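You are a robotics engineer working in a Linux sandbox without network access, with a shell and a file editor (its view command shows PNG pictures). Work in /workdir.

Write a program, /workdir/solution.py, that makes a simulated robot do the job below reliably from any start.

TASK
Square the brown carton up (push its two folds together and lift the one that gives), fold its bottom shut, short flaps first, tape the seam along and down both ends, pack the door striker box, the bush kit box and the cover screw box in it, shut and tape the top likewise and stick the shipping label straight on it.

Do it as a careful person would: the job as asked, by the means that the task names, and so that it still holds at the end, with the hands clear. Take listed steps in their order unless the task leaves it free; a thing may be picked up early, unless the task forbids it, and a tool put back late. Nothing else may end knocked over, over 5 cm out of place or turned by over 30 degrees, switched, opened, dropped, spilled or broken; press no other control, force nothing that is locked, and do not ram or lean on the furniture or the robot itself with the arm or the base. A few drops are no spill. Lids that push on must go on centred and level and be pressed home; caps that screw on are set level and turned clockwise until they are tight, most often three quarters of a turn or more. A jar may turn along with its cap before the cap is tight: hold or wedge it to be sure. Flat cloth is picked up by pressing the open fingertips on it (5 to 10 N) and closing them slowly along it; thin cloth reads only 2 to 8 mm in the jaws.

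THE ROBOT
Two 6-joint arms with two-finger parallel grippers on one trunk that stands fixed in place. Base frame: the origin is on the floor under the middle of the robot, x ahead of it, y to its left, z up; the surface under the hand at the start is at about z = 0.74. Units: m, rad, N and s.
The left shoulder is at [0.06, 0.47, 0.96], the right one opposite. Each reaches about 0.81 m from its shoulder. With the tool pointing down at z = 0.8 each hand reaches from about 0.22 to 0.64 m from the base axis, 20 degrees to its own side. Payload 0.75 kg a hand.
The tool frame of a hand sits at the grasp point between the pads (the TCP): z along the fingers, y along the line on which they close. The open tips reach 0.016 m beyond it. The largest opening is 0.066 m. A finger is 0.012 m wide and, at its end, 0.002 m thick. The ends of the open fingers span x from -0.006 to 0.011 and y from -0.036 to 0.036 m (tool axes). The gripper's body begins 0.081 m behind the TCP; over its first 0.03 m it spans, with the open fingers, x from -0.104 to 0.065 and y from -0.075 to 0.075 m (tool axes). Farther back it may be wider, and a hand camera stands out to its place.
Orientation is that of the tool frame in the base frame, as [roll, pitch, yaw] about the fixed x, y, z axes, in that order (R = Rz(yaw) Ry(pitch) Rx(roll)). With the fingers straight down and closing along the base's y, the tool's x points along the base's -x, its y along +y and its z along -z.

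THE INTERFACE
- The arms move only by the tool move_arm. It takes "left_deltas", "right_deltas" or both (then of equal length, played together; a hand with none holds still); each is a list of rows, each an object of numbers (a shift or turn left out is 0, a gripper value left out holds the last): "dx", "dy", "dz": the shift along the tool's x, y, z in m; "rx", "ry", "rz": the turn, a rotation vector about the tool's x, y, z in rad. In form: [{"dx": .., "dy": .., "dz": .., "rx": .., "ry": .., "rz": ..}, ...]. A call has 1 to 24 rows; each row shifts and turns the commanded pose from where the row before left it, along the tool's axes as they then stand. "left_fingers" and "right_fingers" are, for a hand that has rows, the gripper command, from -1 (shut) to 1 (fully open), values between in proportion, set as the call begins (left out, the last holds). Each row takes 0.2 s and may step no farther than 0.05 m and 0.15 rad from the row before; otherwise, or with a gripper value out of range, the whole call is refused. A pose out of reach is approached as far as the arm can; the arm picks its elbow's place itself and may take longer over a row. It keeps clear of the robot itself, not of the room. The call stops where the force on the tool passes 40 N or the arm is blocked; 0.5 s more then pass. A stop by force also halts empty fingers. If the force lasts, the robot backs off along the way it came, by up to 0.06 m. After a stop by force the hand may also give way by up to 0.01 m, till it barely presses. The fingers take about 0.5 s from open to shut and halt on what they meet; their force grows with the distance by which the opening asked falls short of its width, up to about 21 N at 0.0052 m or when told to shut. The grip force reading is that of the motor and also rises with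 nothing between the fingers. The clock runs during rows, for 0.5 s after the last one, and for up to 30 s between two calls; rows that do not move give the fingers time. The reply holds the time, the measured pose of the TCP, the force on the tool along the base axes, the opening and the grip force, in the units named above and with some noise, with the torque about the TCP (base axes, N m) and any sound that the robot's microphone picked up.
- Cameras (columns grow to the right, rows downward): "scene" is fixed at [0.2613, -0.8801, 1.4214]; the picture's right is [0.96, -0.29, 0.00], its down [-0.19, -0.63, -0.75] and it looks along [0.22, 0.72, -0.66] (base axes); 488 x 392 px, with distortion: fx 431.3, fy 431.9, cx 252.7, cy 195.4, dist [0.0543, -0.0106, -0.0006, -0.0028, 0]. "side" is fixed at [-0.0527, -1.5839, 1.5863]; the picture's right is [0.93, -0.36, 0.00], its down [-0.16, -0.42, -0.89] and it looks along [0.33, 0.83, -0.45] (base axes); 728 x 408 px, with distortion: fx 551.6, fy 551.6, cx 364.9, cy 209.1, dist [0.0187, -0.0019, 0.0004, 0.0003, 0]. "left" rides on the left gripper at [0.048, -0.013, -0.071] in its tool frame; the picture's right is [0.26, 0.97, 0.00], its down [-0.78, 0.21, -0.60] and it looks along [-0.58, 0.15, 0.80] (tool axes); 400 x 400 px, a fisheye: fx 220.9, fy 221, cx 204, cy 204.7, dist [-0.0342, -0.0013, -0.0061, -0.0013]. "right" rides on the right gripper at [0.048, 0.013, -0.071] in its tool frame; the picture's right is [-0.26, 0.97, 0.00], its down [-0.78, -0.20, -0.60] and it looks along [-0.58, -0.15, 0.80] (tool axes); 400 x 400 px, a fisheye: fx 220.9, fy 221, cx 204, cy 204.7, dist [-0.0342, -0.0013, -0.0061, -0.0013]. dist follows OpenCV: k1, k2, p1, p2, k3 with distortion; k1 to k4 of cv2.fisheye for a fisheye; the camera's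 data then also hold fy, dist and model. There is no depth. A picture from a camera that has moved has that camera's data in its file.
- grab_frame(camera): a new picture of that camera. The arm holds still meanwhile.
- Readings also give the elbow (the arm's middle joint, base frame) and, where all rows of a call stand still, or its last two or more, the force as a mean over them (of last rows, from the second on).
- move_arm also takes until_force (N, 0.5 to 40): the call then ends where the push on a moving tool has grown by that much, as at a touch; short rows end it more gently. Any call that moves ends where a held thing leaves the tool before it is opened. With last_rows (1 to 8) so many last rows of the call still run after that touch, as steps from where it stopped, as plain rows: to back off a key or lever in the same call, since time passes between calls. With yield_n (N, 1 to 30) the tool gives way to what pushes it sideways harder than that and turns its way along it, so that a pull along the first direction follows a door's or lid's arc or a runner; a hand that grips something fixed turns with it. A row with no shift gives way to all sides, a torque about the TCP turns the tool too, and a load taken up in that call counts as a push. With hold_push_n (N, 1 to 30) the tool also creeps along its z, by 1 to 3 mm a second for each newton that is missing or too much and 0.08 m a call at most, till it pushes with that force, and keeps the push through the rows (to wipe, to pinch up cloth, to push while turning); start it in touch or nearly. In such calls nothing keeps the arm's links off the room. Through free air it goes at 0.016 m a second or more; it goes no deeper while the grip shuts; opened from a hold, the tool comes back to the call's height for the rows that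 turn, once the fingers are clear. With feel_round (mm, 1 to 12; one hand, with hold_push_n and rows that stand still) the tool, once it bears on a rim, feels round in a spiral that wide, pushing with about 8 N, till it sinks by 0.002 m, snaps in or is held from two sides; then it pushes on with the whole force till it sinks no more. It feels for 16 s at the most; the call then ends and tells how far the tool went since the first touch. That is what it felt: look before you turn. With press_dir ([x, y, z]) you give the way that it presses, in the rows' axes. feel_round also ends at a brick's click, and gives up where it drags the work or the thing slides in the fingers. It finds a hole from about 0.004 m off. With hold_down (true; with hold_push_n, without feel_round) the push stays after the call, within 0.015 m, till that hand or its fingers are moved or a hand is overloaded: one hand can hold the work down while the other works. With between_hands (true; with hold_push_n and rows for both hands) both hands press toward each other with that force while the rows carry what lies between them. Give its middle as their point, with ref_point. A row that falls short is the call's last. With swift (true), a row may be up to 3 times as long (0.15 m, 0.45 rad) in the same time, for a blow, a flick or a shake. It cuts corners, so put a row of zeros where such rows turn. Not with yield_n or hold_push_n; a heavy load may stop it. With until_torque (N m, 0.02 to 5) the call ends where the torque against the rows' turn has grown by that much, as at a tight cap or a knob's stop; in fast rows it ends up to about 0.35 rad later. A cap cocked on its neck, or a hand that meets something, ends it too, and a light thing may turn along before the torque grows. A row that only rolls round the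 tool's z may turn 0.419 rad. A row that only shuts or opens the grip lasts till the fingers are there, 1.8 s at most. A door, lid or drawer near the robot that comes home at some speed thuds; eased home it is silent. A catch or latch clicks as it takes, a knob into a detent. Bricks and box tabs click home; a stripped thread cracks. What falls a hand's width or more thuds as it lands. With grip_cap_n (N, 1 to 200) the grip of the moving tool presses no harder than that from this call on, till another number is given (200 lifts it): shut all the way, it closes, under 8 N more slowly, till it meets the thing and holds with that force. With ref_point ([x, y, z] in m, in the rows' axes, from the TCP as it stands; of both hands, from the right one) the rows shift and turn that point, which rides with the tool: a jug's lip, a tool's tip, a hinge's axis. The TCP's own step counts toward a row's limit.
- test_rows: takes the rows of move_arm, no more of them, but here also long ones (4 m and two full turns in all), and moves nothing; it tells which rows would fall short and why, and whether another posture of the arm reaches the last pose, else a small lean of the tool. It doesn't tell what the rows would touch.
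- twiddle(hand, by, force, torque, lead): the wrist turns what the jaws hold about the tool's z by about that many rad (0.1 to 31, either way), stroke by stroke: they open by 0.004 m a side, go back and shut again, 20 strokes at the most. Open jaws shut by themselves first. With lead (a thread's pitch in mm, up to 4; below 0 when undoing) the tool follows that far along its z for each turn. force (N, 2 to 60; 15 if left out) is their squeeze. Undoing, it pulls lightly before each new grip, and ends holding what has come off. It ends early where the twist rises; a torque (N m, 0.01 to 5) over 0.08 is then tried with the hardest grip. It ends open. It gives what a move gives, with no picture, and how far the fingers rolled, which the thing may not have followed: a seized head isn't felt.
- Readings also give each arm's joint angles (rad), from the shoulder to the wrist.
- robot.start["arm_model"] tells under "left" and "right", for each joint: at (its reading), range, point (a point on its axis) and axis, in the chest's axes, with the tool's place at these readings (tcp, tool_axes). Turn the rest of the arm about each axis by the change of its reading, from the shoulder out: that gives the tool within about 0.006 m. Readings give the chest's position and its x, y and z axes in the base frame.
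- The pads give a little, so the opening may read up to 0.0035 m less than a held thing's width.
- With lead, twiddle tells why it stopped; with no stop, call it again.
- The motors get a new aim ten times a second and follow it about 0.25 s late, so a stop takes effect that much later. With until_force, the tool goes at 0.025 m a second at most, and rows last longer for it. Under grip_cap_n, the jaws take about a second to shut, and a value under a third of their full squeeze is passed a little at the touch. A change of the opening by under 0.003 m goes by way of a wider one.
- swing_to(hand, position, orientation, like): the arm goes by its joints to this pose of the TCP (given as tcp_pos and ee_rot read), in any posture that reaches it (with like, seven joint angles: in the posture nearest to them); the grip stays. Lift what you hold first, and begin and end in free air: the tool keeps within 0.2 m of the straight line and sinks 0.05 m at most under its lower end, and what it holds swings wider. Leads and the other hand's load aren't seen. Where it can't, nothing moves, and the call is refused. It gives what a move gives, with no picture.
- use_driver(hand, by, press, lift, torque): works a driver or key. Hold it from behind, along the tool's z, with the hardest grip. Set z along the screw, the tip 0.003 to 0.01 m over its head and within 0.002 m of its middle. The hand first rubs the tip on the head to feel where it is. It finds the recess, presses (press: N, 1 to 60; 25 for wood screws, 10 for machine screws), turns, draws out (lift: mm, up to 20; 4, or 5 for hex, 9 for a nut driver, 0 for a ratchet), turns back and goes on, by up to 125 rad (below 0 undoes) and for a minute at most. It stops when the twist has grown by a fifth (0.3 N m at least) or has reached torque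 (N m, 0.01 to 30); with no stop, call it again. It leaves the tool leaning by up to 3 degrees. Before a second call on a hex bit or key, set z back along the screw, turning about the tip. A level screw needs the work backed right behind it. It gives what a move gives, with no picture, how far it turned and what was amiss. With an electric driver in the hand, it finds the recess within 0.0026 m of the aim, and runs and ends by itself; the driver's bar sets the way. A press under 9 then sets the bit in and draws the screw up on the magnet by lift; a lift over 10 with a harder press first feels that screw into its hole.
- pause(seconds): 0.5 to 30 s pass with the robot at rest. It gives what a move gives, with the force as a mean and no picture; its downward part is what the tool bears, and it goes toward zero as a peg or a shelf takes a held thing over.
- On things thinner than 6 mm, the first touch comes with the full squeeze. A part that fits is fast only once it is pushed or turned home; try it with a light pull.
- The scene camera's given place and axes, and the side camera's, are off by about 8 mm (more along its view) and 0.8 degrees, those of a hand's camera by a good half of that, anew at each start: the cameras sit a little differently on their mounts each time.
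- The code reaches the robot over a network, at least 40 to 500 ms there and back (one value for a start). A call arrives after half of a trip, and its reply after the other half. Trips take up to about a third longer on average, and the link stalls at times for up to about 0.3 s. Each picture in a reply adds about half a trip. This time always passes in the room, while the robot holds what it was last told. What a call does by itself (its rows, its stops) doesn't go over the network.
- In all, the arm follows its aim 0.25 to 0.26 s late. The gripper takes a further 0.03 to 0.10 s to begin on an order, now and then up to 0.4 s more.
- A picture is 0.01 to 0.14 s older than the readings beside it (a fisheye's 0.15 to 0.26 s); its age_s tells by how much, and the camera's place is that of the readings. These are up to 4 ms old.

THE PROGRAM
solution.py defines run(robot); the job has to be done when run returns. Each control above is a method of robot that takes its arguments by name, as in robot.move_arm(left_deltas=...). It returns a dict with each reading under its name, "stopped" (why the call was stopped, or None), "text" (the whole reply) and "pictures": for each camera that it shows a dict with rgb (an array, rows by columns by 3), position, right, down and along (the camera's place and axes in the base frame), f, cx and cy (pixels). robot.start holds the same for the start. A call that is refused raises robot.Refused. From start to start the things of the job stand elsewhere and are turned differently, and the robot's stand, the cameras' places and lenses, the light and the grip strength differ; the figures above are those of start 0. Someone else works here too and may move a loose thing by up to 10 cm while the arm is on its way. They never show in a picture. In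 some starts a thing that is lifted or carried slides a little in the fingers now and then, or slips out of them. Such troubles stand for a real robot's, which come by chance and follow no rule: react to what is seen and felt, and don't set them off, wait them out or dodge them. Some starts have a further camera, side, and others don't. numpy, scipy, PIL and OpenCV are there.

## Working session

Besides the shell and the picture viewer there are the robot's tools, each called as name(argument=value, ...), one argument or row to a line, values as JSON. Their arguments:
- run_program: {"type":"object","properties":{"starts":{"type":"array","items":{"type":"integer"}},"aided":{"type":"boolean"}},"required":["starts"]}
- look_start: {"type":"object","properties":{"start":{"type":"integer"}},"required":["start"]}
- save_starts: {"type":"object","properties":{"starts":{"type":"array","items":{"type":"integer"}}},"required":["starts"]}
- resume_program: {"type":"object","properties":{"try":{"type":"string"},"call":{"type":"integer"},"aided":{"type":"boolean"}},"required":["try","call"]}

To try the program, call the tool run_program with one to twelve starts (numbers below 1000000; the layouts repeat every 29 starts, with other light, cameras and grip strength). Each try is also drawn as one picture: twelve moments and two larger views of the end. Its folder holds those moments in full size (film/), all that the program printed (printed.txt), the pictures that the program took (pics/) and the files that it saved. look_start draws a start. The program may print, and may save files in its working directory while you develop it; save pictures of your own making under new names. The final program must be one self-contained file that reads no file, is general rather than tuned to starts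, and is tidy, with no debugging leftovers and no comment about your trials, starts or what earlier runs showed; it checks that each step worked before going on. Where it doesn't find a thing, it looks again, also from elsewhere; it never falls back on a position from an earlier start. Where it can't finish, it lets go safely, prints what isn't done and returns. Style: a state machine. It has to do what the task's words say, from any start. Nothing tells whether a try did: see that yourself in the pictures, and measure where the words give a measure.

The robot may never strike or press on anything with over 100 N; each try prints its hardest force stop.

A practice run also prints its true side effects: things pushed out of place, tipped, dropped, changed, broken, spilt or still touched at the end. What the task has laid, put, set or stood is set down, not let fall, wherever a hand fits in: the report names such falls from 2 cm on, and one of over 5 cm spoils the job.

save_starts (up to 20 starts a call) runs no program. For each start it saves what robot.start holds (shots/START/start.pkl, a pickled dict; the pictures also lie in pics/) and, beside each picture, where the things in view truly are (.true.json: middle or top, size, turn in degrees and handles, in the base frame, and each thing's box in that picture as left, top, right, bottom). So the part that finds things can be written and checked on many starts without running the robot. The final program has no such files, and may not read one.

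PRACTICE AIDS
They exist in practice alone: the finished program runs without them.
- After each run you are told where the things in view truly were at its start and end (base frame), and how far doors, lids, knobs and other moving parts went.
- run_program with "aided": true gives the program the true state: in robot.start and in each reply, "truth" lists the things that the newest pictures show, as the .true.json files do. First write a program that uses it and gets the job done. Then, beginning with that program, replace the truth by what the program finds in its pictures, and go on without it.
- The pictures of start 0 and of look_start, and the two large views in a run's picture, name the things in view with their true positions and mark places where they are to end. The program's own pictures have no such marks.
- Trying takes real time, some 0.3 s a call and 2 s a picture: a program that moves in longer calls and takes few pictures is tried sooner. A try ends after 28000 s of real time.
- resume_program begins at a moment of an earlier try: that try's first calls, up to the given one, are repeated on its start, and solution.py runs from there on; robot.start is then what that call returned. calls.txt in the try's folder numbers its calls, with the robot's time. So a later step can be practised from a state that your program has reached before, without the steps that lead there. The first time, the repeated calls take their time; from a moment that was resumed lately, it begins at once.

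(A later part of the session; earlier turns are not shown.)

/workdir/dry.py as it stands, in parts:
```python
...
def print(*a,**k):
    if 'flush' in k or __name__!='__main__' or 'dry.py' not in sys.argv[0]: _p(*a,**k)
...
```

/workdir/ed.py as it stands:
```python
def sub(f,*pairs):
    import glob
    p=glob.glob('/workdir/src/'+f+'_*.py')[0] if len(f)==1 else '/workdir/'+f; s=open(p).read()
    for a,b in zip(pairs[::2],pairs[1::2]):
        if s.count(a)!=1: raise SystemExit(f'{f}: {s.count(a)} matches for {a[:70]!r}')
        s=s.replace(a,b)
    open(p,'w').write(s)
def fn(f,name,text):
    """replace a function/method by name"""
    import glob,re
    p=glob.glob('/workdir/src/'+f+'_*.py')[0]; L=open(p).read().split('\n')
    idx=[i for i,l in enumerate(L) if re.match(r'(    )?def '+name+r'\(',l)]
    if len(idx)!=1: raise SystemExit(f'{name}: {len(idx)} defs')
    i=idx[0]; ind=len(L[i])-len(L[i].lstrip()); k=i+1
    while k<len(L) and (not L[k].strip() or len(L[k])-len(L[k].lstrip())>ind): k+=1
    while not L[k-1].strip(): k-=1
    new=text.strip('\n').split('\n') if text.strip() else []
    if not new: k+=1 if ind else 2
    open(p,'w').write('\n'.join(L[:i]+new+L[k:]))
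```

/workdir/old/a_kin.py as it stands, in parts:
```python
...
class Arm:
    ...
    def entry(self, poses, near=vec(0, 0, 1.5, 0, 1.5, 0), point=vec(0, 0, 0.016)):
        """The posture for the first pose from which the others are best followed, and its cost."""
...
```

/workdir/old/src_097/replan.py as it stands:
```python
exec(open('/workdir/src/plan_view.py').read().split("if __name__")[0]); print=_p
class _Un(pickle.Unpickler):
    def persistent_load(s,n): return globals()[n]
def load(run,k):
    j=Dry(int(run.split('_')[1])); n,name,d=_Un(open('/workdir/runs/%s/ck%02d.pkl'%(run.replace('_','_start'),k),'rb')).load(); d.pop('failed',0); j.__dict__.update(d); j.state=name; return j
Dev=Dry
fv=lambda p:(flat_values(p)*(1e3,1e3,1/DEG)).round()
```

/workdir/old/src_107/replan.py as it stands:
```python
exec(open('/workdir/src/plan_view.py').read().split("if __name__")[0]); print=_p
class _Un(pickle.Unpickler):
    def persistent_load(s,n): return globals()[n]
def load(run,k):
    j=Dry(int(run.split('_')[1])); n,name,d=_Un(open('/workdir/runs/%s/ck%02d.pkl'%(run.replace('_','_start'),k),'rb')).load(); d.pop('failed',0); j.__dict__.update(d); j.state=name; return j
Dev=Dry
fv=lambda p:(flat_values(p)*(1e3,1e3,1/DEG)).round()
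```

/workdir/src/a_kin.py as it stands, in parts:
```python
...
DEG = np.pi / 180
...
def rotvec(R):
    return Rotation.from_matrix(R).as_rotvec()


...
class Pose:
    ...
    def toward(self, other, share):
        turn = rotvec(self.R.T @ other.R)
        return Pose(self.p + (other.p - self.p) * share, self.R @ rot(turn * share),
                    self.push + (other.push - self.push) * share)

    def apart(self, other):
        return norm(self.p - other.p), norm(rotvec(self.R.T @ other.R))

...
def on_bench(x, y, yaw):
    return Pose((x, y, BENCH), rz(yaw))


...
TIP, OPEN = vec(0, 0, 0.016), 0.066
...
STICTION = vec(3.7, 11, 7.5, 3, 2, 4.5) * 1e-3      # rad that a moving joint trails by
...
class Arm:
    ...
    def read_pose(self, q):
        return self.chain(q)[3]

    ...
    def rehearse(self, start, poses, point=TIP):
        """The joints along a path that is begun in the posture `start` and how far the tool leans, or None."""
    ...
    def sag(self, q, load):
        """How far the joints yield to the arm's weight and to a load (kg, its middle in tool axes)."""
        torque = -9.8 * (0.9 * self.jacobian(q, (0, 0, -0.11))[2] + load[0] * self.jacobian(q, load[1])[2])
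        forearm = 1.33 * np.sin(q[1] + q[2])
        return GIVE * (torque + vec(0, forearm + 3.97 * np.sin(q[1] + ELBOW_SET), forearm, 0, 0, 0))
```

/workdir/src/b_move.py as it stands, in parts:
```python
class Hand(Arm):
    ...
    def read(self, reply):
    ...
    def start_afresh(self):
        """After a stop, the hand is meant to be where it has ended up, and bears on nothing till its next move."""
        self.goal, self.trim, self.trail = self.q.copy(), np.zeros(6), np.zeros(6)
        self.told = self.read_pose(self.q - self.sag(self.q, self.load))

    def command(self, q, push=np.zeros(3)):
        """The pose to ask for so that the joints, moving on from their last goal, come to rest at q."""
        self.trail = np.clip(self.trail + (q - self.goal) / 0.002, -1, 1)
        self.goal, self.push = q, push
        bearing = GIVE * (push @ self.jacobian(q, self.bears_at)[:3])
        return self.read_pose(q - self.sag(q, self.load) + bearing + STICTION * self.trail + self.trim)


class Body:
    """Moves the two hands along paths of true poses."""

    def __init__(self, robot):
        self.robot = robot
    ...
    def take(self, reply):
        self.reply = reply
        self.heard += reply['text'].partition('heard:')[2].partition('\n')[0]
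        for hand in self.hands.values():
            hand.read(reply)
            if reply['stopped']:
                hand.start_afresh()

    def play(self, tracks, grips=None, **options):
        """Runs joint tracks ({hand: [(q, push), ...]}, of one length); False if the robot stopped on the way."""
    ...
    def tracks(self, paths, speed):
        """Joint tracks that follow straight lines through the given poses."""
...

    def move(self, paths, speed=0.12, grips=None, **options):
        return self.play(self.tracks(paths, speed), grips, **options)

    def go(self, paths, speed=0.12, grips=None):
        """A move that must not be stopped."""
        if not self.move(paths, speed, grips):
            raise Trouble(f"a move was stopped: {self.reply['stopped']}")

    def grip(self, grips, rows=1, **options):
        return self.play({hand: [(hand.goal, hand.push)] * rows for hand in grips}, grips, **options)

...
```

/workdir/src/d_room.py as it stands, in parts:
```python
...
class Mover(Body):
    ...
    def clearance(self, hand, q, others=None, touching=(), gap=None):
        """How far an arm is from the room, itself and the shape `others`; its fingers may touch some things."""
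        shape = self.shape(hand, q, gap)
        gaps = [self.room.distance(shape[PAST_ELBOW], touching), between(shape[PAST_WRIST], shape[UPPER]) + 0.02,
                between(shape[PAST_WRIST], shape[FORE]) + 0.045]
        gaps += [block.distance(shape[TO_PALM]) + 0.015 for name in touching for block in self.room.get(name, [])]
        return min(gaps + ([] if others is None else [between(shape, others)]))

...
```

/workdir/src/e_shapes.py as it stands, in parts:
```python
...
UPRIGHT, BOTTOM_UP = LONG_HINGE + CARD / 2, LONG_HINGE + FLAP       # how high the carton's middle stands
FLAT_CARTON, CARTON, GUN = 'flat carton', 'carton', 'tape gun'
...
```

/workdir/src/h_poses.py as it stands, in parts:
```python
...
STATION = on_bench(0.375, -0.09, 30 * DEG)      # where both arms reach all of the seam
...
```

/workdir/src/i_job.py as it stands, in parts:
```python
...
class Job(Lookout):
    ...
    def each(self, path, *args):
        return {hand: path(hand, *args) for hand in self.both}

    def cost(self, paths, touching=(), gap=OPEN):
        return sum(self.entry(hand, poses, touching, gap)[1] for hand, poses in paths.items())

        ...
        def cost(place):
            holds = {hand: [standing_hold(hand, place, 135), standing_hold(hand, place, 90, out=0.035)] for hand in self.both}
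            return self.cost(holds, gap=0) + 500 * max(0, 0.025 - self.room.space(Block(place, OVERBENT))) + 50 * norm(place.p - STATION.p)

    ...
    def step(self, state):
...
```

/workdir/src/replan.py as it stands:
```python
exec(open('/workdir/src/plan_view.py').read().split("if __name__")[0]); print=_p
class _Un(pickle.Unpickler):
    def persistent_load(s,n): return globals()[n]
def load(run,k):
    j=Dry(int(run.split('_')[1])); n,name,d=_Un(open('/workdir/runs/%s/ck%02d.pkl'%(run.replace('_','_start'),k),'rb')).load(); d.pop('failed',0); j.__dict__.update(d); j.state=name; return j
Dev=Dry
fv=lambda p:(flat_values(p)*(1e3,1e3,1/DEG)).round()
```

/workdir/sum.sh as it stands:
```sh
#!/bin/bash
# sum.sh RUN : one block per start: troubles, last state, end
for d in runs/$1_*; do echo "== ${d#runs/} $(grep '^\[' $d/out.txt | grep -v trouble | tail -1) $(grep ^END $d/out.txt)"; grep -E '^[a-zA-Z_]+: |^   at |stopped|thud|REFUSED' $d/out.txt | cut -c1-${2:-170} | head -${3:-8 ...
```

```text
truly, at the end (base frame, m): brown carton middle [0.442, -0.043, 0.792], turned -60.0 degrees; door striker box middle [0.418, -0.135, 0.768], turned -150.0 degrees; brown carton inside top [0.375, -0.082, 0.748], turned -60.0 degrees; bush kit box middle [0.37, -0.014, 0.765], turned 30.0 degrees; cover screw box middle [0.403, -0.067, 0.758], turned -149.0 degrees; shipping label middle [0.41, -0.062, 0.845], turned -151.0 degrees; brown carton right top flap middle [0.412, -0.148, 0.839], turned to 90.0 degrees (shut 90.0, open 0.0); brown carton back top flap middle [0.344, -0.105, 0.843], turned to 89.8 degrees (shut 90.0, open 0.0); red tape gun middle [0.435, -0.522, 0.769], turned 10.0 degrees; brown carton back wall middle [0.311, -0.124, 0.792], turned to 91.7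 degrees (shut 90.0, open 0.0); brown carton right wall middle [0.432, -0.18, 0.792], turned to 88.3 degrees (shut 90.0, open 0.0); brown carton front top flap middle [0.409, -0.062, 0.843], turned to 90.3 degrees (shut 90.0, open 0.0)
truly, parts that move: brown carton left wall turns from 90 (shut) to 0 (open) degrees: 2 at the start, 2 to 130.6 on the way, 88.3 at the end; brown carton front top flap turns from 90 (shut) to 0 (open) degrees: 0 at the start, -0.3 to 90.3 on the way, 90.3 at the end; brown carton left top flap turns from 90 (shut) to 0 (open) degrees: 0 at the start, 0 to 123.3 on the way, 90 at the end; brown carton back wall turns from 90 (shut) to 0 (open) degrees: 178 at the start, 49.4 to 178 on the way, 91.7 at the end; brown carton front bottom flap turns from 90 (shut) to 0 (open) degrees: 0 at the start, 0 to 90.3 on the way, 90 at the end; brown carton left bottom flap turns from 90 (shut) to 0 (open) degrees: 0 at the start, 0 to 127.3 on the way, 89.7 at the end; brown carton back top flap turns from 90 (shut) to 0 (open) degrees: 0 at the start, -0.7 to 90.3 on the way, 89.8 at the end; brown carton back bottom flap turns from 90 (shut) to 0 (open) degrees: 0 at the start, 0 to 90.3 on the way, 90 at the end

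start 178: the program ran to its end; ended at 1330 s after 825 calls; force stops 0; side effects: none; picture: runs/112_start178/film.png
truly, at the start (base frame, m): brown carton middle [0.381, -0.057, 0.742], turned -4.0 degrees; door striker box middle [0.364, 0.204, 0.761], turned -123.0 degrees; brown carton inside top [0.378, -0.101, 0.818], turned -4.0 degrees; bush kit box middle [0.53, 0.183, 0.758], turned 144.0 degrees; cover screw box middle [0.484, 0.34, 0.755], turned 58.0 degrees; shipping label middle [0.653, 0.192, 0.815], turned -103.0 degrees; brown carton left top flap middle [0.352, 0.03, 0.748], turned to 0.0 degrees (shut 90.0, open 0.0); brown carton front top flap middle [0.387, 0.032, 0.742], turned to 0.0 degrees (shut 90.0, open 0.0); brown carton left bottom flap middle [0.34, -0.139, 0.748], turned to 0.0 degrees (shut 90.0, open 0.0); brown carton left wall middle [0.346, -0.054, 0.748], turned to 2.0 degrees (shut 90.0, open 0.0); brown carton front bottom flap middle [0.375, -0.146, 0.742], turned to 0.0 degrees (shut 90.0, open 0.0); brown carton back top flap middle [0.537, 0.021, 0.751], turned to 0.0 degrees (shut 90.0, open 0.0); brown carton back bottom flap middle [0.525, -0.156, 0.751], turned to 0.0 degrees (shut 90.0, open 0.0); brown carton back wall middle [0.531, -0.067, 0.751], turned to 178.0 degrees (shut 90.0, open 0.0); label feeder middle [0.685, 0.185, 0.777], turned -103.0 degrees; brown carton right bottom flap middle [0.56, -0.154, 0.744], turned to -0.0 degrees (shut 90.0, open 0.0)
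truly, at the end (base frame, m): brown carton middle [0.307, -0.13, 0.792], turned 119.0 degrees; door striker box middle [0.333, -0.035, 0.768], turned -151.0 degrees; brown carton inside top [0.374, -0.093, 0.748], turned 119.0 degrees; bush kit box middle [0.379, -0.161, 0.765], turned 29.0 degrees; cover screw box middle [0.346, -0.103, 0.758], turned -150.0 degrees; shipping label middle [0.404, -0.071, 0.845], turned -153.0 degrees
truly, parts that move: brown carton left top flap turns from 90 (shut) to 0 (open) degrees: 0 at the start, 0 to 124.2 on the way, 89.8 at the end; brown carton front top flap turns from 90 (shut) to 0 (open) degrees: 0 at the start, -0.3 to 90.3 on the way, 89.8 at the end; brown carton left bottom flap turns from 90 (shut) to 0 (open) degrees: 0 at the start, 0 to 127.2 on the way, 89.7 at the end; brown carton left wall turns from 90 (shut) to 0 (open) degrees: 2 at the start, 2 to 129.1 on the way, 87.6 at the end; brown carton front bottom flap turns from 90 (shut) to 0 (open) degrees: 0 at the start, -0.8 to 90.3 on the way, 90 at the end; brown carton back top flap turns from 90 (shut) to 0 (open) degrees: 0 at the start, -1.1 to 90.3 on the way, 90.2 at the end; brown carton back bottom flap turns from 90 (shut) to 0 (open) degrees: 0 at the start, -0.3 to 90.3 on the way, 90 at the end; brown carton back wall turns from 90 (shut) to 0 (open) degrees: 178 at the start, 50.9 to 178 on the way, 92.4 at the end

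start 179: the program ran to its end; ended at 1072 s after 662 calls; force stops 0; side effects: none; picture: runs/112_start179/film.png
truly, at the start (base frame, m): brown carton middle [0.409, -0.189, 0.742], turned -38.0 degrees; door striker box middle [0.411, 0.091, 0.761], turned 72.0 degrees; brown carton inside top [0.382, -0.224, 0.818], turned -38.0 degrees; bush kit box middle [0.529, -0.011, 0.758], turned 60.0 degrees; cover screw box middle [0.308, 0.203, 0.755], turned -159.0 degrees; shipping label middle [0.61, 0.164, 0.815], turned -61.0 degrees; brown carton back bottom flap middle [0.473, -0.351, 0.751], turned to 0.0 degrees (shut 90.0, open 0.0); brown carton front bottom flap middle [0.355, -0.259, 0.742], turned to 0.0 degrees (shut 90.0, open 0.0); brown carton left bottom flap middle [0.329, -0.234, 0.748], turned to 0.0 degrees (shut 90.0, open 0.0); brown carton back wall middle [0.527, -0.281, 0.751], turned to 178.0 degrees (shut 90.0, open 0.0); brown carton left top flap middle [0.434, -0.1, 0.748], turned to 0.0 degrees (shut 90.0, open 0.0); brown carton left wall middle [0.382, -0.167, 0.748], turned to 2.0 degrees (shut 90.0, open 0.0); brown carton right bottom flap middle [0.503, -0.37, 0.744], turned to -0.0 degrees (shut 90.0, open 0.0); brown carton front top flap middle [0.464, -0.119, 0.742], turned to 0.0 degrees (shut 90.0, open 0.0); brown carton back top flap middle [0.582, -0.211, 0.751], turned to 0.0 degrees (shut 90.0, open 0.0); brown carton right top flap middle [0.607, -0.236, 0.744], turned to -0.0 degrees (shut 90.0, open 0.0)
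truly, at the end (base frame, m): brown carton middle [0.442, -0.047, 0.792], turned -59.0 degrees; door striker box middle [0.423, -0.142, 0.768], turned 31.0 degrees; brown carton inside top [0.377, -0.087, 0.748], turned -59.0 degrees; bush kit box middle [0.375, -0.02, 0.765], turned -152.0 degrees; cover screw box middle [0.399, -0.074, 0.758], turned 31.0 degrees; shipping label middle [0.412, -0.066, 0.845], turned -148.0 degrees; brown carton right top flap middle [0.415, -0.153, 0.839], turned to 90.0 degrees (shut 90.0, open 0.0); brown carton back top flap middle [0.346, -0.112, 0.843], turned to 89.9 degrees (shut 90.0, open 0.0); brown carton back wall middle [0.314, -0.132, 0.792], turned to 92.0 degrees (shut 90.0, open 0.0); brown carton right wall middle [0.436, -0.185, 0.792], turned to 88.0 degrees (shut 90.0, open 0.0); brown carton front top flap middle [0.41, -0.067, 0.843], turned to 90.3 degrees (shut 90.0, open 0.0); red tape gun middle [0.485, -0.517, 0.769], turned 10.0 degrees
truly, parts that move: brown carton back bottom flap turns from 90 (shut) to 0 (open) degrees: 0 at the start, 0 to 90.3 on the way, 90 at the end; brown carton front bottom flap turns from 90 (shut) to 0 (open) degrees: 0 at the start, 0 to 90.3 on the way, 90 at the end; brown carton left bottom flap turns from 90 (shut) to 0 (open) degrees: 0 at the start, 0 to 126.9 on the way, 89.7 at the end; brown carton back wall turns from 90 (shut) to 0 (open) degrees: 178 at the start, 51.2 to 178 on the way, 92 at the end; brown carton left top flap turns from 90 (shut) to 0 (open) degrees: 0 at the start, 0 to 123.3 on the way, 90 at the end; brown carton left wall turns from 90 (shut) to 0 (open) degrees: 2 at the start, 2 to 128.8 on the way, 88 at the end; brown carton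 right bottom flap turns from 90 (shut) to 0 (open) degrees: -0 at the start, -0 to 125.8 on the way, 89.7 at the end; brown carton front top flap turns from 90 (shut) to 0 (open) degrees: 0 at the start, -0.9 to 90.3 on the way, 90.3 at the end

start 180: the program ran to its end; ended at 1211 s after 824 calls; force stops 0; side effects: none; picture: runs/112_start180/film.png
truly, at the start (base frame, m): brown carton middle [0.44, -0.125, 0.742], turned -90.0 degrees; door striker box middle [0.448, 0.115, 0.761], turned -111.0 degrees; brown carton inside top [0.395, -0.125, 0.818], turned -90.0 degrees; bush kit box middle [0.497, 0.229, 0.758], turned 11.0 degrees; cover screw box middle [0.334, 0.223, 0.755], turned -104.0 degrees; shipping label middle [0.588, 0.13, 0.815], turned -90.0 degrees; brown carton left bottom flap middle [0.355, -0.09, 0.748], turned to 0.0 degrees (shut 90.0, open 0.0); brown carton front bottom flap middle [0.351, -0.125, 0.742], turned to 0.0 degrees (shut 90.0, open 0.0); brown carton back bottom flap middle [0.351, -0.275, 0.751], turned to 0.0 degrees (shut 90.0, open 0.0); brown carton left wall middle [0.44, -0.09, 0.748], turned to 2.0 degrees (shut 90.0, open 0.0); brown carton back wall middle [0.44, -0.275, 0.751], turned to 178.0 degrees (shut 90.0, open 0.0); brown carton right bottom flap middle [0.355, -0.31, 0.744], turned to -0.0 degrees (shut 90.0, open 0.0); brown carton right wall middle [0.44, -0.31, 0.744], turned to 2.0 degrees (shut 90.0, open 0.0); brown carton left top flap middle [0.525, -0.09, 0.748], turned to 0.0 degrees (shut 90.0, open 0.0); brown carton front top flap middle [0.529, -0.125, 0.742], turned to 0.0 degrees (shut 90.0, open 0.0); brown carton back top flap middle [0.529, -0.275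, 0.751], turned to 0.0 degrees (shut 90.0, open 0.0)
truly, at the end (base frame, m): brown carton middle [0.287, -0.15, 0.792], turned 127.0 degrees; shipping label middle [0.588, 0.13, 0.815], turned -90.0 degrees
truly, parts that move: brown carton left bottom flap turns from 90 (shut) to 0 (open) degrees: 0 at the start, 0 to 126.9 on the way, 89.7 at the end; brown carton front bottom flap turns from 90 (shut) to 0 (open) degrees: 0 at the start, -1.5 to 90.3 on the way, 90 at the end; brown carton back bottom flap turns from 90 (shut) to 0 (open) degrees: 0 at the start, -1.5 to 90.3 on the way, 90 at the end; brown carton left wall turns from 90 (shut) to 0 (open) degrees: 2 at the start, 2 to 129.7 on the way, 87.8 at the end; brown carton back wall turns from 90 (shut) to 0 (open) degrees: 178 at the start, 50.3 to 178 on the way, 92.2 at the end; brown carton right bottom flap turns from 90 (shut) to 0 (open) degrees: -0 at the start, -0 to 125.4 on the way, 89.7 at the end; brown carton right wall turns from 90 (shut) to 0 (open) degrees: 2 at the start, 2 to 129.7 on the way, 87.8 at the end; brown carton left top flap turns from 90 (shut) to 0 (open) degrees: 0 at the start, 0 to 125.8 on the way, 89.9 at the end

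start 181: the program ran to its end; ended at 1087 s after 669 calls; force stops 0; side effects: none; picture: runs/112_start181/film.png
truly, at the start (base frame, m): door striker box middle [0.326, 0.18, 0.761], turned 179.0 degrees; brown carton inside top [0.467, -0.049, 0.818], turned -91.0 degrees; bush kit box middle [0.449, 0.121, 0.758], turned 2.0 degrees; cover screw box middle [0.612, 0.145, 0.755], turned -166.0 degrees; shipping label middle [0.541, 0.253, 0.815], turned -77.0 degrees; brown carton front bottom flap middle [0.423, -0.048, 0.742], turned to 0.0 degrees (shut 90.0, open 0.0); brown carton left bottom flap middle [0.427, -0.013, 0.748], turned to 0.0 degrees (shut 90.0, open 0.0); brown carton back bottom flap middle [0.42, -0.198, 0.751], turned to 0.0 degrees (shut 90.0, open 0.0); brown carton left wall middle [0.512, -0.015, 0.748], turned to 2.0 degrees (shut 90.0, open 0.0); brown carton right bottom flap middle [0.423, -0.233, 0.744], turned to -0.0 degrees (shut 90.0, open 0.0); brown carton back wall middle [0.508, -0.2, 0.751], turned to 178.0 degrees (shut 90.0, open 0.0); brown carton right wall middle [0.508, -0.235, 0.744], turned to 2.0 degrees (shut 90.0, open 0.0); brown carton left top flap middle [0.597, -0.016, 0.748], turned to 0.0 degrees (shut 90.0, open 0.0); brown carton front top flap middle [0.6, -0.051, 0.742], turned to 0.0 degrees (shut 90.0, open 0.0); brown carton back top flap middle [0.597, -0.201, 0.751], turned to 0.0 degrees (shut 90.0, open 0.0); label feeder middle [0.573, 0.261, 0.777], turned -77.0 degrees
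truly, at the end (base frame, m): brown carton middle [0.446, -0.035, 0.792], turned -62.0 degrees; door striker box middle [0.42, -0.129, 0.768], turned -152.0 degrees; brown carton inside top [0.378, -0.071, 0.748], turned -62.0 degrees; bush kit box middle [0.375, -0.006, 0.765], turned 28.0 degrees; cover screw box middle [0.406, -0.06, 0.758], turned -152.0 degrees; shipping label middle [0.413, -0.054, 0.845], turned -154.0 degrees
truly, parts that move: brown carton front bottom flap turns from 90 (shut) to 0 (open) degrees: 0 at the start, 0 to 90.3 on the way, 90 at the end; brown carton left bottom flap turns from 90 (shut) to 0 (open) degrees: 0 at the start, 0 to 127.2 on the way, 89.7 at the end; brown carton back bottom flap turns from 90 (shut) to 0 (open) degrees: 0 at the start, -0.2 to 90.3 on the way, 90 at the end; brown carton left wall turns from 90 (shut) to 0 (open) degrees: 2 at the start, 2 to 129.9 on the way, 87.5 at the end; brown carton right bottom flap turns from 90 (shut) to 0 (open) degrees: -0 at the start, -0 to 127.1 on the way, 89.7 at the end; brown carton back wall turns from 90 (shut) to 0 (open) degrees: 178 at the start, 50.1 to 178 on the way, 92.5 at the end; brown carton right wall turns from 90 (shut) to 0 (open) degrees: 2 at the start, 2 to 129.9 on the way, 87.5 at the end; brown carton left top flap turns from 90 (shut) to 0 (open) degrees: 0 at the start, 0 to 124.9 on the way, 90 at the end

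start 182: the program ran to its end; ended at 1136 s after 633 calls; force stops 0; side effects: none; picture: runs/112_start182/film.png
truly, at the start (base frame, m): brown carton middle [0.509, -0.057, 0.742], turned -77.0 degrees; door striker box middle [0.582, 0.35, 0.761], turned 81.0 degrees; brown carton inside top [0.466, -0.067, 0.818], turned -77.0 degrees; bush kit box middle [0.426, 0.19, 0.758], turned -130.0 degrees; cover screw box middle [0.318, 0.214, 0.755], turned -20.0 degrees; shipping label middle [0.635, 0.176, 0.815], turned -67.0 degrees; brown carton left bottom flap middle [0.418, -0.042, 0.748], turned to 0.0 degrees (shut 90.0, open 0.0); brown carton front bottom flap middle [0.423, -0.077, 0.742], turned to 0.0 degrees (shut 90.0, open 0.0); brown carton back bottom flap middle [0.457, -0.223, 0.751], turned to 0.0 degrees (shut 90.0, open 0.0); brown carton left wall middle [0.501, -0.023, 0.748], turned to 2.0 degrees (shut 90.0, open 0.0); brown carton right bottom flap middle [0.468, -0.256, 0.744], turned to -0.0 degrees (shut 90.0, open 0.0); brown carton back wall middle [0.543, -0.203, 0.751], turned to 178.0 degrees (shut 90.0, open 0.0); brown carton left top flap middle [0.584, -0.004, 0.748], turned to 0.0 degrees (shut 90.0, open 0.0); brown carton front top flap middle [0.596, -0.037, 0.742], turned to 0.0 degrees (shut 90.0, open 0.0); brown carton back top flap middle [0.63, -0.183, 0.751], turned to 0.0 degrees (shut 90.0, open 0.0); brown carton right top flap middle [0.634, -0.218, 0.744], turned to -0.0 degrees (shut 90.0, open 0.0)
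truly, at the end (base frame, m): brown carton middle [0.434, -0.048, 0.792], turned -57.0 degrees; door striker box middle [0.414, -0.14, 0.768], turned -146.0 degrees; brown carton inside top [0.369, -0.089, 0.748], turned -57.0 degrees; bush kit box middle [0.357, -0.022, 0.765], turned -147.0 degrees; cover screw box middle [0.391, -0.079, 0.758], turned 32.0 degrees; shipping label middle [0.403, -0.069, 0.845], turned -149.0 degrees; brown carton right top flap middle [0.41, -0.154, 0.839], turned to 89.8 degrees (shut 90.0, open 0.0); brown carton back top flap middle [0.339, -0.114, 0.843], turned to 89.5 degrees (shut 90.0, open 0.0); brown carton back wall middle [0.307, -0.135, 0.792], turned to 91.8 degrees (shut 90.0, open 0.0); brown carton right wall middle [0.431, -0.185, 0.792], turned to 88.2 degrees (shut 90.0, open 0.0); red tape gun middle [0.486, -0.418, 0.769], turned 11.0 degrees; brown carton front top flap middle [0.402, -0.068, 0.843], turned to 90.1 degrees (shut 90.0, open 0.0)
truly, parts that move: brown carton left bottom flap turns from 90 (shut) to 0 (open) degrees: 0 at the start, 0 to 126.4 on the way, 89.7 at the end; brown carton front bottom flap turns from 90 (shut) to 0 (open) degrees: 0 at the start, 0 to 90.3 on the way, 90 at the end; brown carton back bottom flap turns from 90 (shut) to 0 (open) degrees: 0 at the start, -0.1 to 90.3 on the way, 90 at the end; brown carton left wall turns from 90 (shut) to 0 (open) degrees: 2 at the start, 2 to 129.9 on the way, 88.2 at the end; brown carton right bottom flap turns from 90 (shut) to 0 (open) degrees: -0 at the start, -0 to 127 on the way, 89.7 at the end; brown carton back wall turns from 90 (shut) to 0 (open) degrees: 178 at the start, 50.1 to 178 on the way, 91.8 at the end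; brown carton left top flap turns from 90 (shut) to 0 (open) degrees: 0 at the start, 0 to 123.6 on the way, 89.8 at the end; brown carton front top flap turns from 90 (shut) to 0 (open) degrees: 0 at the start, -0.8 to 90.1 on the way, 90.1 at the end

start 183: the program ran to its end; ended at 1235 s after 657 calls; force stops 0; side effects: none; picture: runs/112_start183/film.png
truly, at the start (base frame, m): brown carton middle [0.402, -0.14, 0.742], turned -85.0 degrees; door striker box middle [0.343, 0.218, 0.761], turned 108.0 degrees; brown carton inside top [0.358, -0.144, 0.818], turned -85.0 degrees; bush kit box middle [0.407, 0.068, 0.758], turned 161.0 degrees; cover screw box middle [0.487, 0.19, 0.755], turned -140.0 degrees; shipping label middle [0.575, 0.057, 0.815], turned -123.0 degrees; brown carton back wall middle [0.416, -0.29, 0.751], turned to 178.0 degrees (shut 90.0, open 0.0); brown carton back bottom flap middle [0.327, -0.297, 0.751], turned to 0.0 degrees (shut 90.0, open 0.0); brown carton front bottom flap middle [0.314, -0.148, 0.742], turned to 0.0 degrees (shut 90.0, open 0.0); brown carton left bottom flap middle [0.315, -0.113, 0.748], turned to 0.0 degrees (shut 90.0, open 0.0); brown carton left wall middle [0.399, -0.105, 0.748], turned to 2.0 degrees (shut 90.0, open 0.0); brown carton right bottom flap middle [0.334, -0.332, 0.744], turned to -0.0 degrees (shut 90.0, open 0.0); brown carton right wall middle [0.419, -0.325, 0.744], turned to 2.0 degrees (shut 90.0, open 0.0); brown carton back top flap middle [0.504, -0.282, 0.751], turned to 0.0 degrees (shut 90.0, open 0.0); brown carton front top flap middle [0.491, -0.132, 0.742], turned to 0.0 degrees (shut 90.0, open 0.0); brown carton left top flap middle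 [0.484, -0.098, 0.748], turned to 0.0 degrees (shut 90.0, open 0.0)
truly, at the end (base frame, m): brown carton middle [0.444, -0.048, 0.792], turned -61.0 degrees; door striker box middle [0.415, -0.141, 0.768], turned -149.0 degrees; brown carton inside top [0.377, -0.085, 0.748], turned -61.0 degrees; bush kit box middle [0.375, -0.015, 0.765], turned -152.0 degrees; cover screw box middle [0.401, -0.072, 0.758], turned 29.0 degrees; shipping label middle [0.412, -0.067, 0.845], turned -153.0 degrees; brown carton right top flap middle [0.412, -0.152, 0.839], turned to 90.0 degrees (shut 90.0, open 0.0); brown carton back top flap middle [0.345, -0.107, 0.843], turned to 89.7 degrees (shut 90.0, open 0.0); brown carton back wall middle [0.311, -0.125, 0.792], turned to 91.6 degrees (shut 90.0, open 0.0); brown carton right wall middle [0.431, -0.185, 0.792], turned to 88.4 degrees (shut 90.0, open 0.0); brown carton front top flap middle [0.41, -0.067, 0.843], turned to 90.3 degrees (shut 90.0, open 0.0); red tape gun middle [0.492, -0.517, 0.769], turned 11.0 degrees
truly, parts that move: brown carton back wall turns from 90 (shut) to 0 (open) degrees: 178 at the start, 50.8 to 178 on the way, 91.6 at the end; brown carton back bottom flap turns from 90 (shut) to 0 (open) degrees: 0 at the start, -1.3 to 90.3 on the way, 90 at the end; brown carton front bottom flap turns from 90 (shut) to 0 (open) degrees: 0 at the start, -1.5 to 90.3 on the way, 90 at the end; brown carton left bottom flap turns from 90 (shut) to 0 (open) degrees: 0 at the start, 0 to 126.8 on the way, 89.7 at the end; brown carton left wall turns from 90 (shut) to 0 (open) degrees: 2 at the start, 2 to 129.2 on the way, 88.4 at the end; brown carton right bottom flap turns from 90 (shut) to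 0 (open) degrees: -0 at the start, -0 to 127 on the way, 89.7 at the end; brown carton right wall turns from 90 (shut) to 0 (open) degrees: 2 at the start, 2 to 129.2 on the way, 88.4 at the end; brown carton back top flap turns from 90 (shut) to 0 (open) degrees: 0 at the start, -0.5 to 90.3 on the way, 89.7 at the end

start 184: the program ran to its end; ended at 1098 s after 632 calls; force stops 0; side effects: none; picture: runs/112_start184/film.png
truly, at the start (base frame, m): brown carton middle [0.377, -0.143, 0.742], turned -95.0 degrees; door striker box middle [0.345, 0.22, 0.761], turned -131.0 degrees; brown carton inside top [0.333, -0.139, 0.818], turned -95.0 degrees; bush kit box middle [0.414, 0.053, 0.758], turned 33.0 degrees; cover screw box middle [0.561, 0.041, 0.755], turned -4.0 degrees; shipping label middle [0.648, 0.117, 0.815], turned -89.0 degrees; brown carton back wall middle [0.365, -0.292, 0.751], turned to 178.0 degrees (shut 90.0, open 0.0); brown carton back top flap middle [0.454, -0.3, 0.751], turned to 0.0 degrees (shut 90.0, open 0.0); brown carton right wall middle [0.362, -0.328, 0.744], turned to 2.0 degrees (shut 90.0, open 0.0); brown carton right top flap middle [0.447, -0.334, 0.744], turned to -0.0 degrees (shut 90.0, open 0.0); brown carton back bottom flap middle [0.276, -0.285, 0.751], turned to 0.0 degrees (shut 90.0, open 0.0); brown carton front top flap middle [0.466, -0.15, 0.742], turned to 0.0 degrees (shut 90.0, open 0.0); brown carton left wall middle [0.38, -0.108, 0.748], turned to 2.0 degrees (shut 90.0, open 0.0); brown carton left top flap middle [0.465, -0.115, 0.748], turned to 0.0 degrees (shut 90.0, open 0.0); brown carton right bottom flap middle [0.277, -0.32, 0.744], turned to -0.0 degrees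 (shut 90.0, open 0.0); brown carton front bottom flap middle [0.289, -0.136, 0.742], turned to 0.0 degrees (shut 90.0, open 0.0)
truly, at the end (base frame, m): brown carton middle [0.435, -0.048, 0.792], turned -58.0 degrees; door striker box middle [0.412, -0.14, 0.768], turned 31.0 degrees; brown carton inside top [0.369, -0.089, 0.748], turned -58.0 degrees; bush kit box middle [0.362, -0.022, 0.765], turned 34.0 degrees; cover screw box middle [0.397, -0.072, 0.758], turned 33.0 degrees; shipping label middle [0.404, -0.069, 0.845], turned -150.0 degrees; brown carton right top flap middle [0.409, -0.154, 0.839], turned to 90.0 degrees (shut 90.0, open 0.0); brown carton back top flap middle [0.339, -0.113, 0.843], turned to 89.8 degrees (shut 90.0, open 0.0); brown carton back wall middle [0.307, -0.134, 0.792], turned to 92.0 degrees (shut 90.0, open 0.0); brown carton right wall middle [0.43, -0.186, 0.792], turned to 88.1 degrees (shut 90.0, open 0.0); brown carton front top flap middle [0.402, -0.068, 0.843], turned to 90.3 degrees (shut 90.0, open 0.0); red tape gun middle [0.482, -0.516, 0.769], turned 10.0 degrees
truly, parts that move: brown carton back wall turns from 90 (shut) to 0 (open) degrees: 178 at the start, 50.8 to 178 on the way, 92 at the end; brown carton back top flap turns from 90 (shut) to 0 (open) degrees: 0 at the start, -1.1 to 90.3 on the way, 89.8 at the end; brown carton right wall turns from 90 (shut) to 0 (open) degrees: 2 at the start, 2 to 129.2 on the way, 88.1 at the end; brown carton right top flap turns from 90 (shut) to 0 (open) degrees: -0 at the start, -0 to 127.5 on the way, 90 at the end; brown carton back bottom flap turns from 90 (shut) to 0 (open) degrees: 0 at the start, -0.1 to 90.3 on the way, 90 at the end; brown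 carton front top flap turns from 90 (shut) to 0 (open) degrees: 0 at the start, -0.5 to 90.3 on the way, 90.3 at the end; brown carton left wall turns from 90 (shut) to 0 (open) degrees: 2 at the start, 2 to 129.2 on the way, 88.1 at the end; brown carton left top flap turns from 90 (shut) to 0 (open) degrees: 0 at the start, 0 to 125.2 on the way, 90 at the end

start 185: the program ran to its end; ended at 1130 s after 624 calls; force stops 0; side effects: none; picture: runs/112_start185/film.png
truly, at the start (base frame, m): brown carton middle [0.409, -0.079, 0.742], turned -70.0 degrees; door striker box middle [0.31, 0.185, 0.761], turned 47.0 degrees; brown carton inside top [0.367, -0.094, 0.818], turned -70.0 degrees; bush kit box middle [0.455, 0.248, 0.758], turned 18.0 degrees; cover screw box middle [0.507, 0.339, 0.755], turned -70.0 degrees; shipping label middle [0.615, 0.209, 0.815], turned -101.0 degrees; brown carton left bottom flap middle [0.317, -0.075, 0.748], turned to 0.0 degrees (shut 90.0, open 0.0); brown carton front bottom flap middle [0.325, -0.109, 0.742], turned to 0.0 degrees (shut 90.0, open 0.0); brown carton left wall middle [0.396, -0.046, 0.748], turned to 2.0 degrees (shut 90.0, open 0.0); brown carton back bottom flap middle [0.378, -0.25, 0.751], turned to 0.0 degrees (shut 90.0, open 0.0); brown carton back wall middle [0.461, -0.219, 0.751], turned to 178.0 degrees (shut 90.0, open 0.0); brown carton left top flap middle [0.476, -0.016, 0.748], turned to 0.0 degrees (shut 90.0, open 0.0); brown carton front top flap middle [0.492, -0.048, 0.742], turned to 0.0 degrees (shut 90.0, open 0.0); brown carton right bottom flap middle [0.393, -0.282, 0.744], turned to -0.0 degrees (shut 90.0, open 0.0); brown carton right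 wall middle [0.473, -0.252, 0.744], turned to 2.0 degrees (shut 90.0, open 0.0); brown carton back top flap middle [0.544, -0.188, 0.751], turned to 0.0 degrees (shut 90.0, open 0.0)
truly, at the end (base frame, m): brown carton middle [0.442, -0.038, 0.792], turned -59.0 degrees; door striker box middle [0.42, -0.126, 0.768], turned 30.0 degrees; brown carton inside top [0.376, -0.077, 0.748], turned -59.0 degrees; bush kit box middle [0.369, -0.008, 0.765], turned 34.0 degrees; cover screw box middle [0.402, -0.062, 0.758], turned -150.0 degrees; shipping label middle [0.409, -0.056, 0.845], turned -152.0 degrees
truly, parts that move: brown carton left bottom flap turns from 90 (shut) to 0 (open) degrees: 0 at the start, 0 to 126.8 on the way, 89.7 at the end; brown carton front bottom flap turns from 90 (shut) to 0 (open) degrees: 0 at the start, 0 to 90.3 on the way, 90 at the end; brown carton left wall turns from 90 (shut) to 0 (open) degrees: 2 at the start, 2 to 129.1 on the way, 89.6 at the end; brown carton back bottom flap turns from 90 (shut) to 0 (open) degrees: 0 at the start, 0 to 90.3 on the way, 89.9 at the end; brown carton back wall turns from 90 (shut) to 0 (open) degrees: 178 at the start, 50.9 to 178 on the way, 90.4 at the end; brown carton left top flap turns from 90 (shut) to 0 (open) degrees: 0 at the start, 0 to 125 on the way, 90 at the end; brown carton front top flap turns from 90 (shut) to 0 (open) degrees: 0 at the start, -0.5 to 90.3 on the way, 90.3 at the end; brown carton right bottom flap turns from 90 (shut) to 0 (open) degrees: -0 at the start, -0 to 127.1 on the way, 89.7 at the end
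```

```bash
cd /workdir; ./sum.sh 112 150 7; sed -n '/tape_again/,$p' runs/112_start180/out.txt | grep -v "fallen" | cut -c1-150 | head -24
```

```text
== 112_start174 [35] press_label #622 t1175 r984 END t1217 r1014 left: 0
== 112_start175 [37] press_label #671 t1064 r878 END t1096 r905 left: 0
== 112_start176 [45] press_label #857 t1300 r1167 END t1334 r1192 left: 0
check_tape: the tape has a gap
== 112_start177 [36] press_label #633 t1071 r897 END t1103 r920 left: 0
== 112_start178 [43] press_label #802 t1294 r1086 END t1330 r1112 left: 0
check_tape: the tape has a gap
== 112_start179 [36] press_label #638 t1037 r862 END t1072 r891 left: 0
== 112_start180 [53] give_up #813 t1195 r1001 END t1211 r1009 left: 3
pack: the fingers missed the door striker box
   at Trouble [('pack', 817), ('pick', 239)]
check_tape: the tape has a gap
tape_again: the left hand has left its path
   at Trouble [('tape_again', 771), ('bring_to_station', 418), ('shift_carton', 428)]
tape_again: the left hand has left its path
   at Trouble [('tape_again', 771), ('bring_to_station', 418), ('shift_carton', 428)]
== 112_start181 [36] press_label #645 t1055 r873 END t1087 r898 left: 0
== 112_start182 [35] press_label #609 t1098 r940 END t1136 r970 left: 0
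== 112_start183 [34] press_label #635 t1199 r951 END t1235 r976 left: 0
== 112_start184 [34] press_label #609 t1062 r909 END t1098 r937 left: 0
== 112_start185 [34] press_label #601 t1094 r897 END t1130 r925 left: 0
[33] tape_again #629 t1011 r854
  #637 carton True (377,-93) -150.2 op87 (91,90,91,90) | T yaw-60 tilt90 btf=89.9 fbf=90 ftf=90.3 ltf=90 lw=87.8 rtf=90 rw=87.8
  #651 carton True (425,-107) 161.3 op88 (91,90,90,90) | T yaw-109 tilt90 btf=89.9 fbf=90 ftf=90.3 ltf=89.9 lw=87.8 rtf=90 rw=87.8
  #667 carton True (385,-93) 73.2 op88 (90,90,90,90) | T yaw164 tilt90 btf=89.8 fbf=90 ftf=90.2 ltf=89.9 lw=87.8 rtf=89.9 rw=87.8
  #683 carton True (356,-104) 36.7 op87 (90,90,90,90) | T yaw127 tilt90 btf=89.8 fbf=90 ftf=90.2 ltf=89.9 lw=87.8 rtf=89.9 rw=87.8
  #689 L451 l(266,17,812)e(-18,26,35)F(0,5,4)g65.6 r(445,-224,812)e(12,-15,29)F(0,0,1)g66.0 left hand out of reach, approached as far as the arm can: 
tape_again: the left hand has left its path
   at Trouble [('tape_again', 771), ('bring_to_station', 418), ('shift_carton', 428)]
  #695 T yaw127 tilt90 bbf=90 btf=89.8 fbf=90 ftf=90.2 ltf=89.9 lw=87.8 rbf=89.7 rtf=89.9 rw=87.8
[34] trouble #695
[35] recover #695 t1095 r926
[36] tape_again #700 t1100 r929
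  #709 carton True (355,-104) 36.7 op87 (90,90,90,90) | T yaw127 tilt90 bbf=90 btf=89.8 ftf=90.2 ltf=89.9 lw=87.8 rbf=89.7 rtf=89.9 rw=87.8
  #715 L451 l(266,16,812)e(-18,25,35)F(-3,7,10)g65.6 r(445,-225,812)e(23,-33,55)F(2,0,3)g66.0 left hand out of reach, approached as far as the arm can
tape_again: the left hand has left its path
   at Trouble [('tape_again', 771), ('bring_to_station', 418), ('shift_carton', 428)]
  #721 T yaw127 tilt90 bbf=90 btf=89.8 fbf=90 ftf=90.2 ltf=89.9 lw=87.8 rbf=89.7 rtf=89.9 rw=87.8
[37] trouble #721
[38] recover #721 t1117 r943
[39] tape_again #726 t1123 r946
  #735 carton True (355,-104) 36.6 op87 (90,90,90,90) | T yaw127 tilt90 bbf=90 btf=89.8 ftf=90.2 ltf=89.9 lw=87.8 rbf=89.7 rtf=89.9 rw=87.8
  #741 L451 l(266,16,812)e(-18,23,35)F(-3,7,14)g65.6 r(445,-225,812)e(37,-50,82)F(0,0,2)g66.0 left hand out of reach, approached as far as the arm can
tape_again: the left hand has left its path
   at Trouble [('tape_again', 771), ('bring_to_station', 418), ('shift_carton', 428)]
```

```bash
cd /workdir; grep "#689 \|#715 " runs/112_start180/out.txt | cut -c100-; grep "#68[5-9] \|#69[6-9] \|#70[0-9] " runs/112_start180/moves.txt | cut -c1-130; sed -n '690,691p' runs/112_start180/calls.txt | cut -c1-400; grep -h "out of reach, appro" runs/1[01]*/moves.txt | grep -v "L451" | cut -c1-230 | head -8
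```

```text
nd out of reach, approached as far as the arm can: row 1 (row 1: the arm would meet the robot's body; short by 0.016 m and 0.017 rad)
hand out of reach, approached as far as the arm can: row 1 (row 1: the arm would meet the robot's body; short by 0.012 m and 0.017 rad)
  #685 L450 l(308,44,933)e(1,-1,0)F(0,0,1)g65.6 t
  #686 L450 l(261,36,858)e(-1,-1,0)F(2,0,2)g65.6 t
  #687 L450 l(248,41,852)e(-1,0,0)F(0,-1,2)g65.6 t
  #688 L450 r(463,-249,852)e(1,-1,3)F(-6,-1,1)g66.0 t
  #689 L451 l(266,17,812)e(-18,26,35)F(0,5,4)g65.6 r(445,-224,812)e(12,-15,29)F(0,0,1)g66.0 left hand out of reach, approached as 
  #696 L924 l(248,42,846)e(0,0,0)F(0,5,4)g65.6 r(445,-224,812)e(11,-15,28)F(1,0,2)g66.0 
  #697 L252 l(248,42,846)e(0,-1,0)F(-1,4,5)g65.6 
  #698 L252 r(445,-224,812)e(11,-15,28)F(0,0,2)g66.0 
  #699 L927 l(225,73,889)e(0,0,-2)F(1,-3,-3)g65.6 r(469,-256,854)e(14,-16,25)F(0,1,-2)g66.0 
  #700 L928 l(225,73,889)e(0,0,-2)F(2,-4,-3)g65.6 r(469,-256,854)e(14,-17,25)F(2,1,-3)g66.0 
  #701 L414 l(234,61,893)e(0,-1,-3)F(-1,0,-3)g65.6 t
  #702 L414 l(284,39,945)e(-1,0,-1)F(0,0,-3)g65.6 t
  #703 L414 l(305,52,978)e(1,3,-2)F(0,0,-3)g65.6 t
  #706 L414 r(418,-250,991)e(13,-16,26)F(5,1,0)g66.0 t
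690 1092.5 s grab_frame
691 1092.7 s grab_frame
  #768 L927 l(300,80,1032)e(3,-24,-48)F(0,-1,-3)g65.6 r(465,-322,1127)e(20,-25,26)F(-1,0,0)g66.0 right hand out of reach, approached as far as the arm can: row 1 (row 1: joint 5 at its end (1 is at the shoulder); short by 0.01 m a
  #778 L927 l(298,84,1039)e(7,-23,-40)F(-1,0,-3)g65.6 r(475,-344,1185)e(10,-2,-30)F(-8,0,-4)g66.0 right hand out of reach, approached as far as the arm can: row 1 (row 1: joint 5 at its end (1 is at the shoulder); short by 0.008 m
```

```bash
cd /workdir; grep -h -o "\(left\|right\) hand out of reach.\{0,60\}" runs/*/out.txt runs/*/printed.txt 2>/dev/null | sed 's/[0-9]\+/N/g' | cut -c1-80 | sort | uniq -c | sort -rn | head -8; head -22 src/a_kin.py; python3 - <<'E'
from ed import *
fn('b','play','''    def play(self, tracks, grips=None):
        """Runs joint tracks ({hand: [(q, push), ...]}, of one length); False if the robot stopped on the way."""
        poses = {hand: [hand.told] + [hand.command(*step) for step in track] for hand, track in tracks.items()}
        rows = []
        for i in range(1, len(next(iter(poses.values())))):
            parts = max(int(max(d / 0.049, a / 0.148)) + 1 for d, a in (p[i - 1].apart(p[i]) for p in poses.values()))
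            rows += [{hand: p[i - 1].toward(p[i], (k + 1) / parts) for hand, p in poses.items()} for k in range(parts)]
        fingers = {hand.side + '_fingers': float(np.clip(gap / 0.033 - 1, -1, 1)) for hand, gap in (grips or {}).items()}
        return all(self.send(rows[i:i + 24], fingers) for i in range(0, len(rows), 24))

    def send(self, rows, fingers):
        """Makes one call of some rows ({hand: pose}); False if it was stopped or ended at a row that fell short."""
        deltas = {hand.side + '_deltas': [hand.tell(row[hand]) for row in rows] for hand in rows[0]}
        self.moved = rows[0]  # DEV
        self.take(self.robot.move_arm(**deltas, **fingers))
        short = dict(re.findall(r'(\\w+) hand out of reach\\D*(\\d+)', self.reply['text']))
        if short and not self.reply['stopped']:
            for hand, pose in rows[min(map(int, short.values())) - 1].items():
                hand.start_afresh()
                if hand.side not in short:
                    hand.told = pose
        return not (short or self.reply['stopped'])
''')
sub('b','''        return self.read_pose(q - self.sag(q, self.load) + bearing + STICTION * self.trail + self.trim)
''','''        return self.read_pose(q - self.sag(q, self.load) + bearing + STICTION * self.trail + self.trim)

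    def tell(self, pose):
        """The row that leads on from what the hand was last told to a pose."""
        step, self.told = self.told.inv @ pose, pose
        return dict(zip(('dx', 'dy', 'dz', 'rx', 'ry', 'rz'), map(float, [*step.p, *rotvec(step.R)])))
''','''    def move(self, paths, speed=0.12, grips=None, **options):
        return self.play(self.tracks(paths, speed), grips, **options)''','''    def move(self, paths, speed=0.12, grips=None):
        return self.play(self.tracks(paths, speed), grips)''',
'''    def grip(self, grips, rows=1, **options):
        return self.play({hand: [(hand.goal, hand.push)] * rows for hand in grips}, grips, **options)''','''    def grip(self, grips):
        self.play({hand: [(hand.goal, hand.push)] for hand in grips}, grips)''',
'''f"a move was stopped: {self.reply['stopped']}"''','''f"a move was stopped: {self.reply['stopped'] or 'out of reach'}"''')
E
grep -n "self\.grip(.*, [0-9a-z_]*=\|self\.grip({[^}]*}, \|self.move(.*[a-z_]=\|= self.grip\|if self.grip\|not self.grip" src/[a-i]_*.py | head
```

```text
      6 left hand out of reach, approached as far as the arm can: row N (row N: the arm 
      3 right hand out of reach, approached as far as the arm can: row N (row N: joint N
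      2 right hand out of reach, approached as far as the arm can: row N (row N: the arm
"""Squares, tapes, packs, shuts and labels a carton with two arms. `Job`, at the end, is the state machine."""
from collections import Counter
from contextlib import contextmanager, suppress
from itertools import chain, groupby, product

import cv2
import numpy as np
from scipy.optimize import least_squares
from scipy.spatial.transform import Rotation

LEFT, RIGHT = HANDS = ('left', 'right')
X, Y, Z = np.eye(3)
DEG = np.pi / 180
BENCH = 0.74


class Trouble(Exception):
    """A step did not come out as it has to."""


# ---------------------------------------------------------------- geometry

src/i_job.py:624:            gun = self.grip_gun()
```

```bash
cd /workdir; export OMP_NUM_THREADS=1 OPENBLAS_NUM_THREADS=1; sed -i 's/^from collections import Counter$/import re\nfrom collections import Counter/' src/a_kin.py; python3 - <<'E'
import sys; sys.argv=['x']
exec(open('/workdir/src/replan.py').read())
j=load('112_180',36); j.room[CARTON]=[]
def room(h,path):
    q,c=j.entry(h,path,least=-1)
    if q is None: return 99
    return 1e3*min(j.clearance(h,q,None,(),OPEN) for q in h.rehearse(q,path,h.bears_at)[0])
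for mid in (UPRIGHT,BOTTOM_UP):
  for x,y,a in ((356,-104,36.7),(354,-105,36.4),(375,-90,30),(356,-104,22),(356,-104,30),(406,-90,45),(406,-90,40),(340,-30,-16),(310,-50,8),(440,-64,-13),(400,-90,-25),(400,-90,-35)):
    P=j.each(shifting,on_bench(x/1e3,y/1e3,a*DEG),STATION,mid,10)
    print((x,y,a),'%.1f'%j.cost(P),['%.0f'%room(h,p) for h,p in P.items()],end='; ')
  print()
E
```

```text
(356, -104, 36.7) inf ['-20', '44']; (354, -105, 36.4) inf ['-21', '44']; (375, -90, 30) 1.0 ['7', '44']; (356, -104, 22) 1.5 ['7', '44']; (356, -104, 30) inf ['-2', '44']; (406, -90, 45) inf ['-0', '99']; (406, -90, 40) 1.5 ['7', '44']; (340, -30, -16) 3.8 ['7', '16']; (310, -50, 8) 2.4 ['7', '44']; (440, -64, -13) inf ['-2', '44']; (400, -90, -25) 6.3 ['7', '44']; (400, -90, -35) inf ['99', '11']; 
(356, -104, 36.7) 1.2 ['27', '59']; (354, -105, 36.4) 1.1 ['27', '59']; (375, -90, 30) 0.8 ['50', '62']; (356, -104, 22) 1.4 ['50', '62']; (356, -104, 30) 1.0 ['39', '62']; (406, -90, 45) inf ['38', '99']; (406, -90, 40) 1.5 ['49', '50']; (340, -30, -16) 5.2 ['50', '62']; (310, -50, 8) 3.0 ['50', '62']; (440, -64, -13) 5.4 ['55', '62']; (400, -90, -25) 6.8 ['54', '62']; (400, -90, -35) inf ['99', '31']; 
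```

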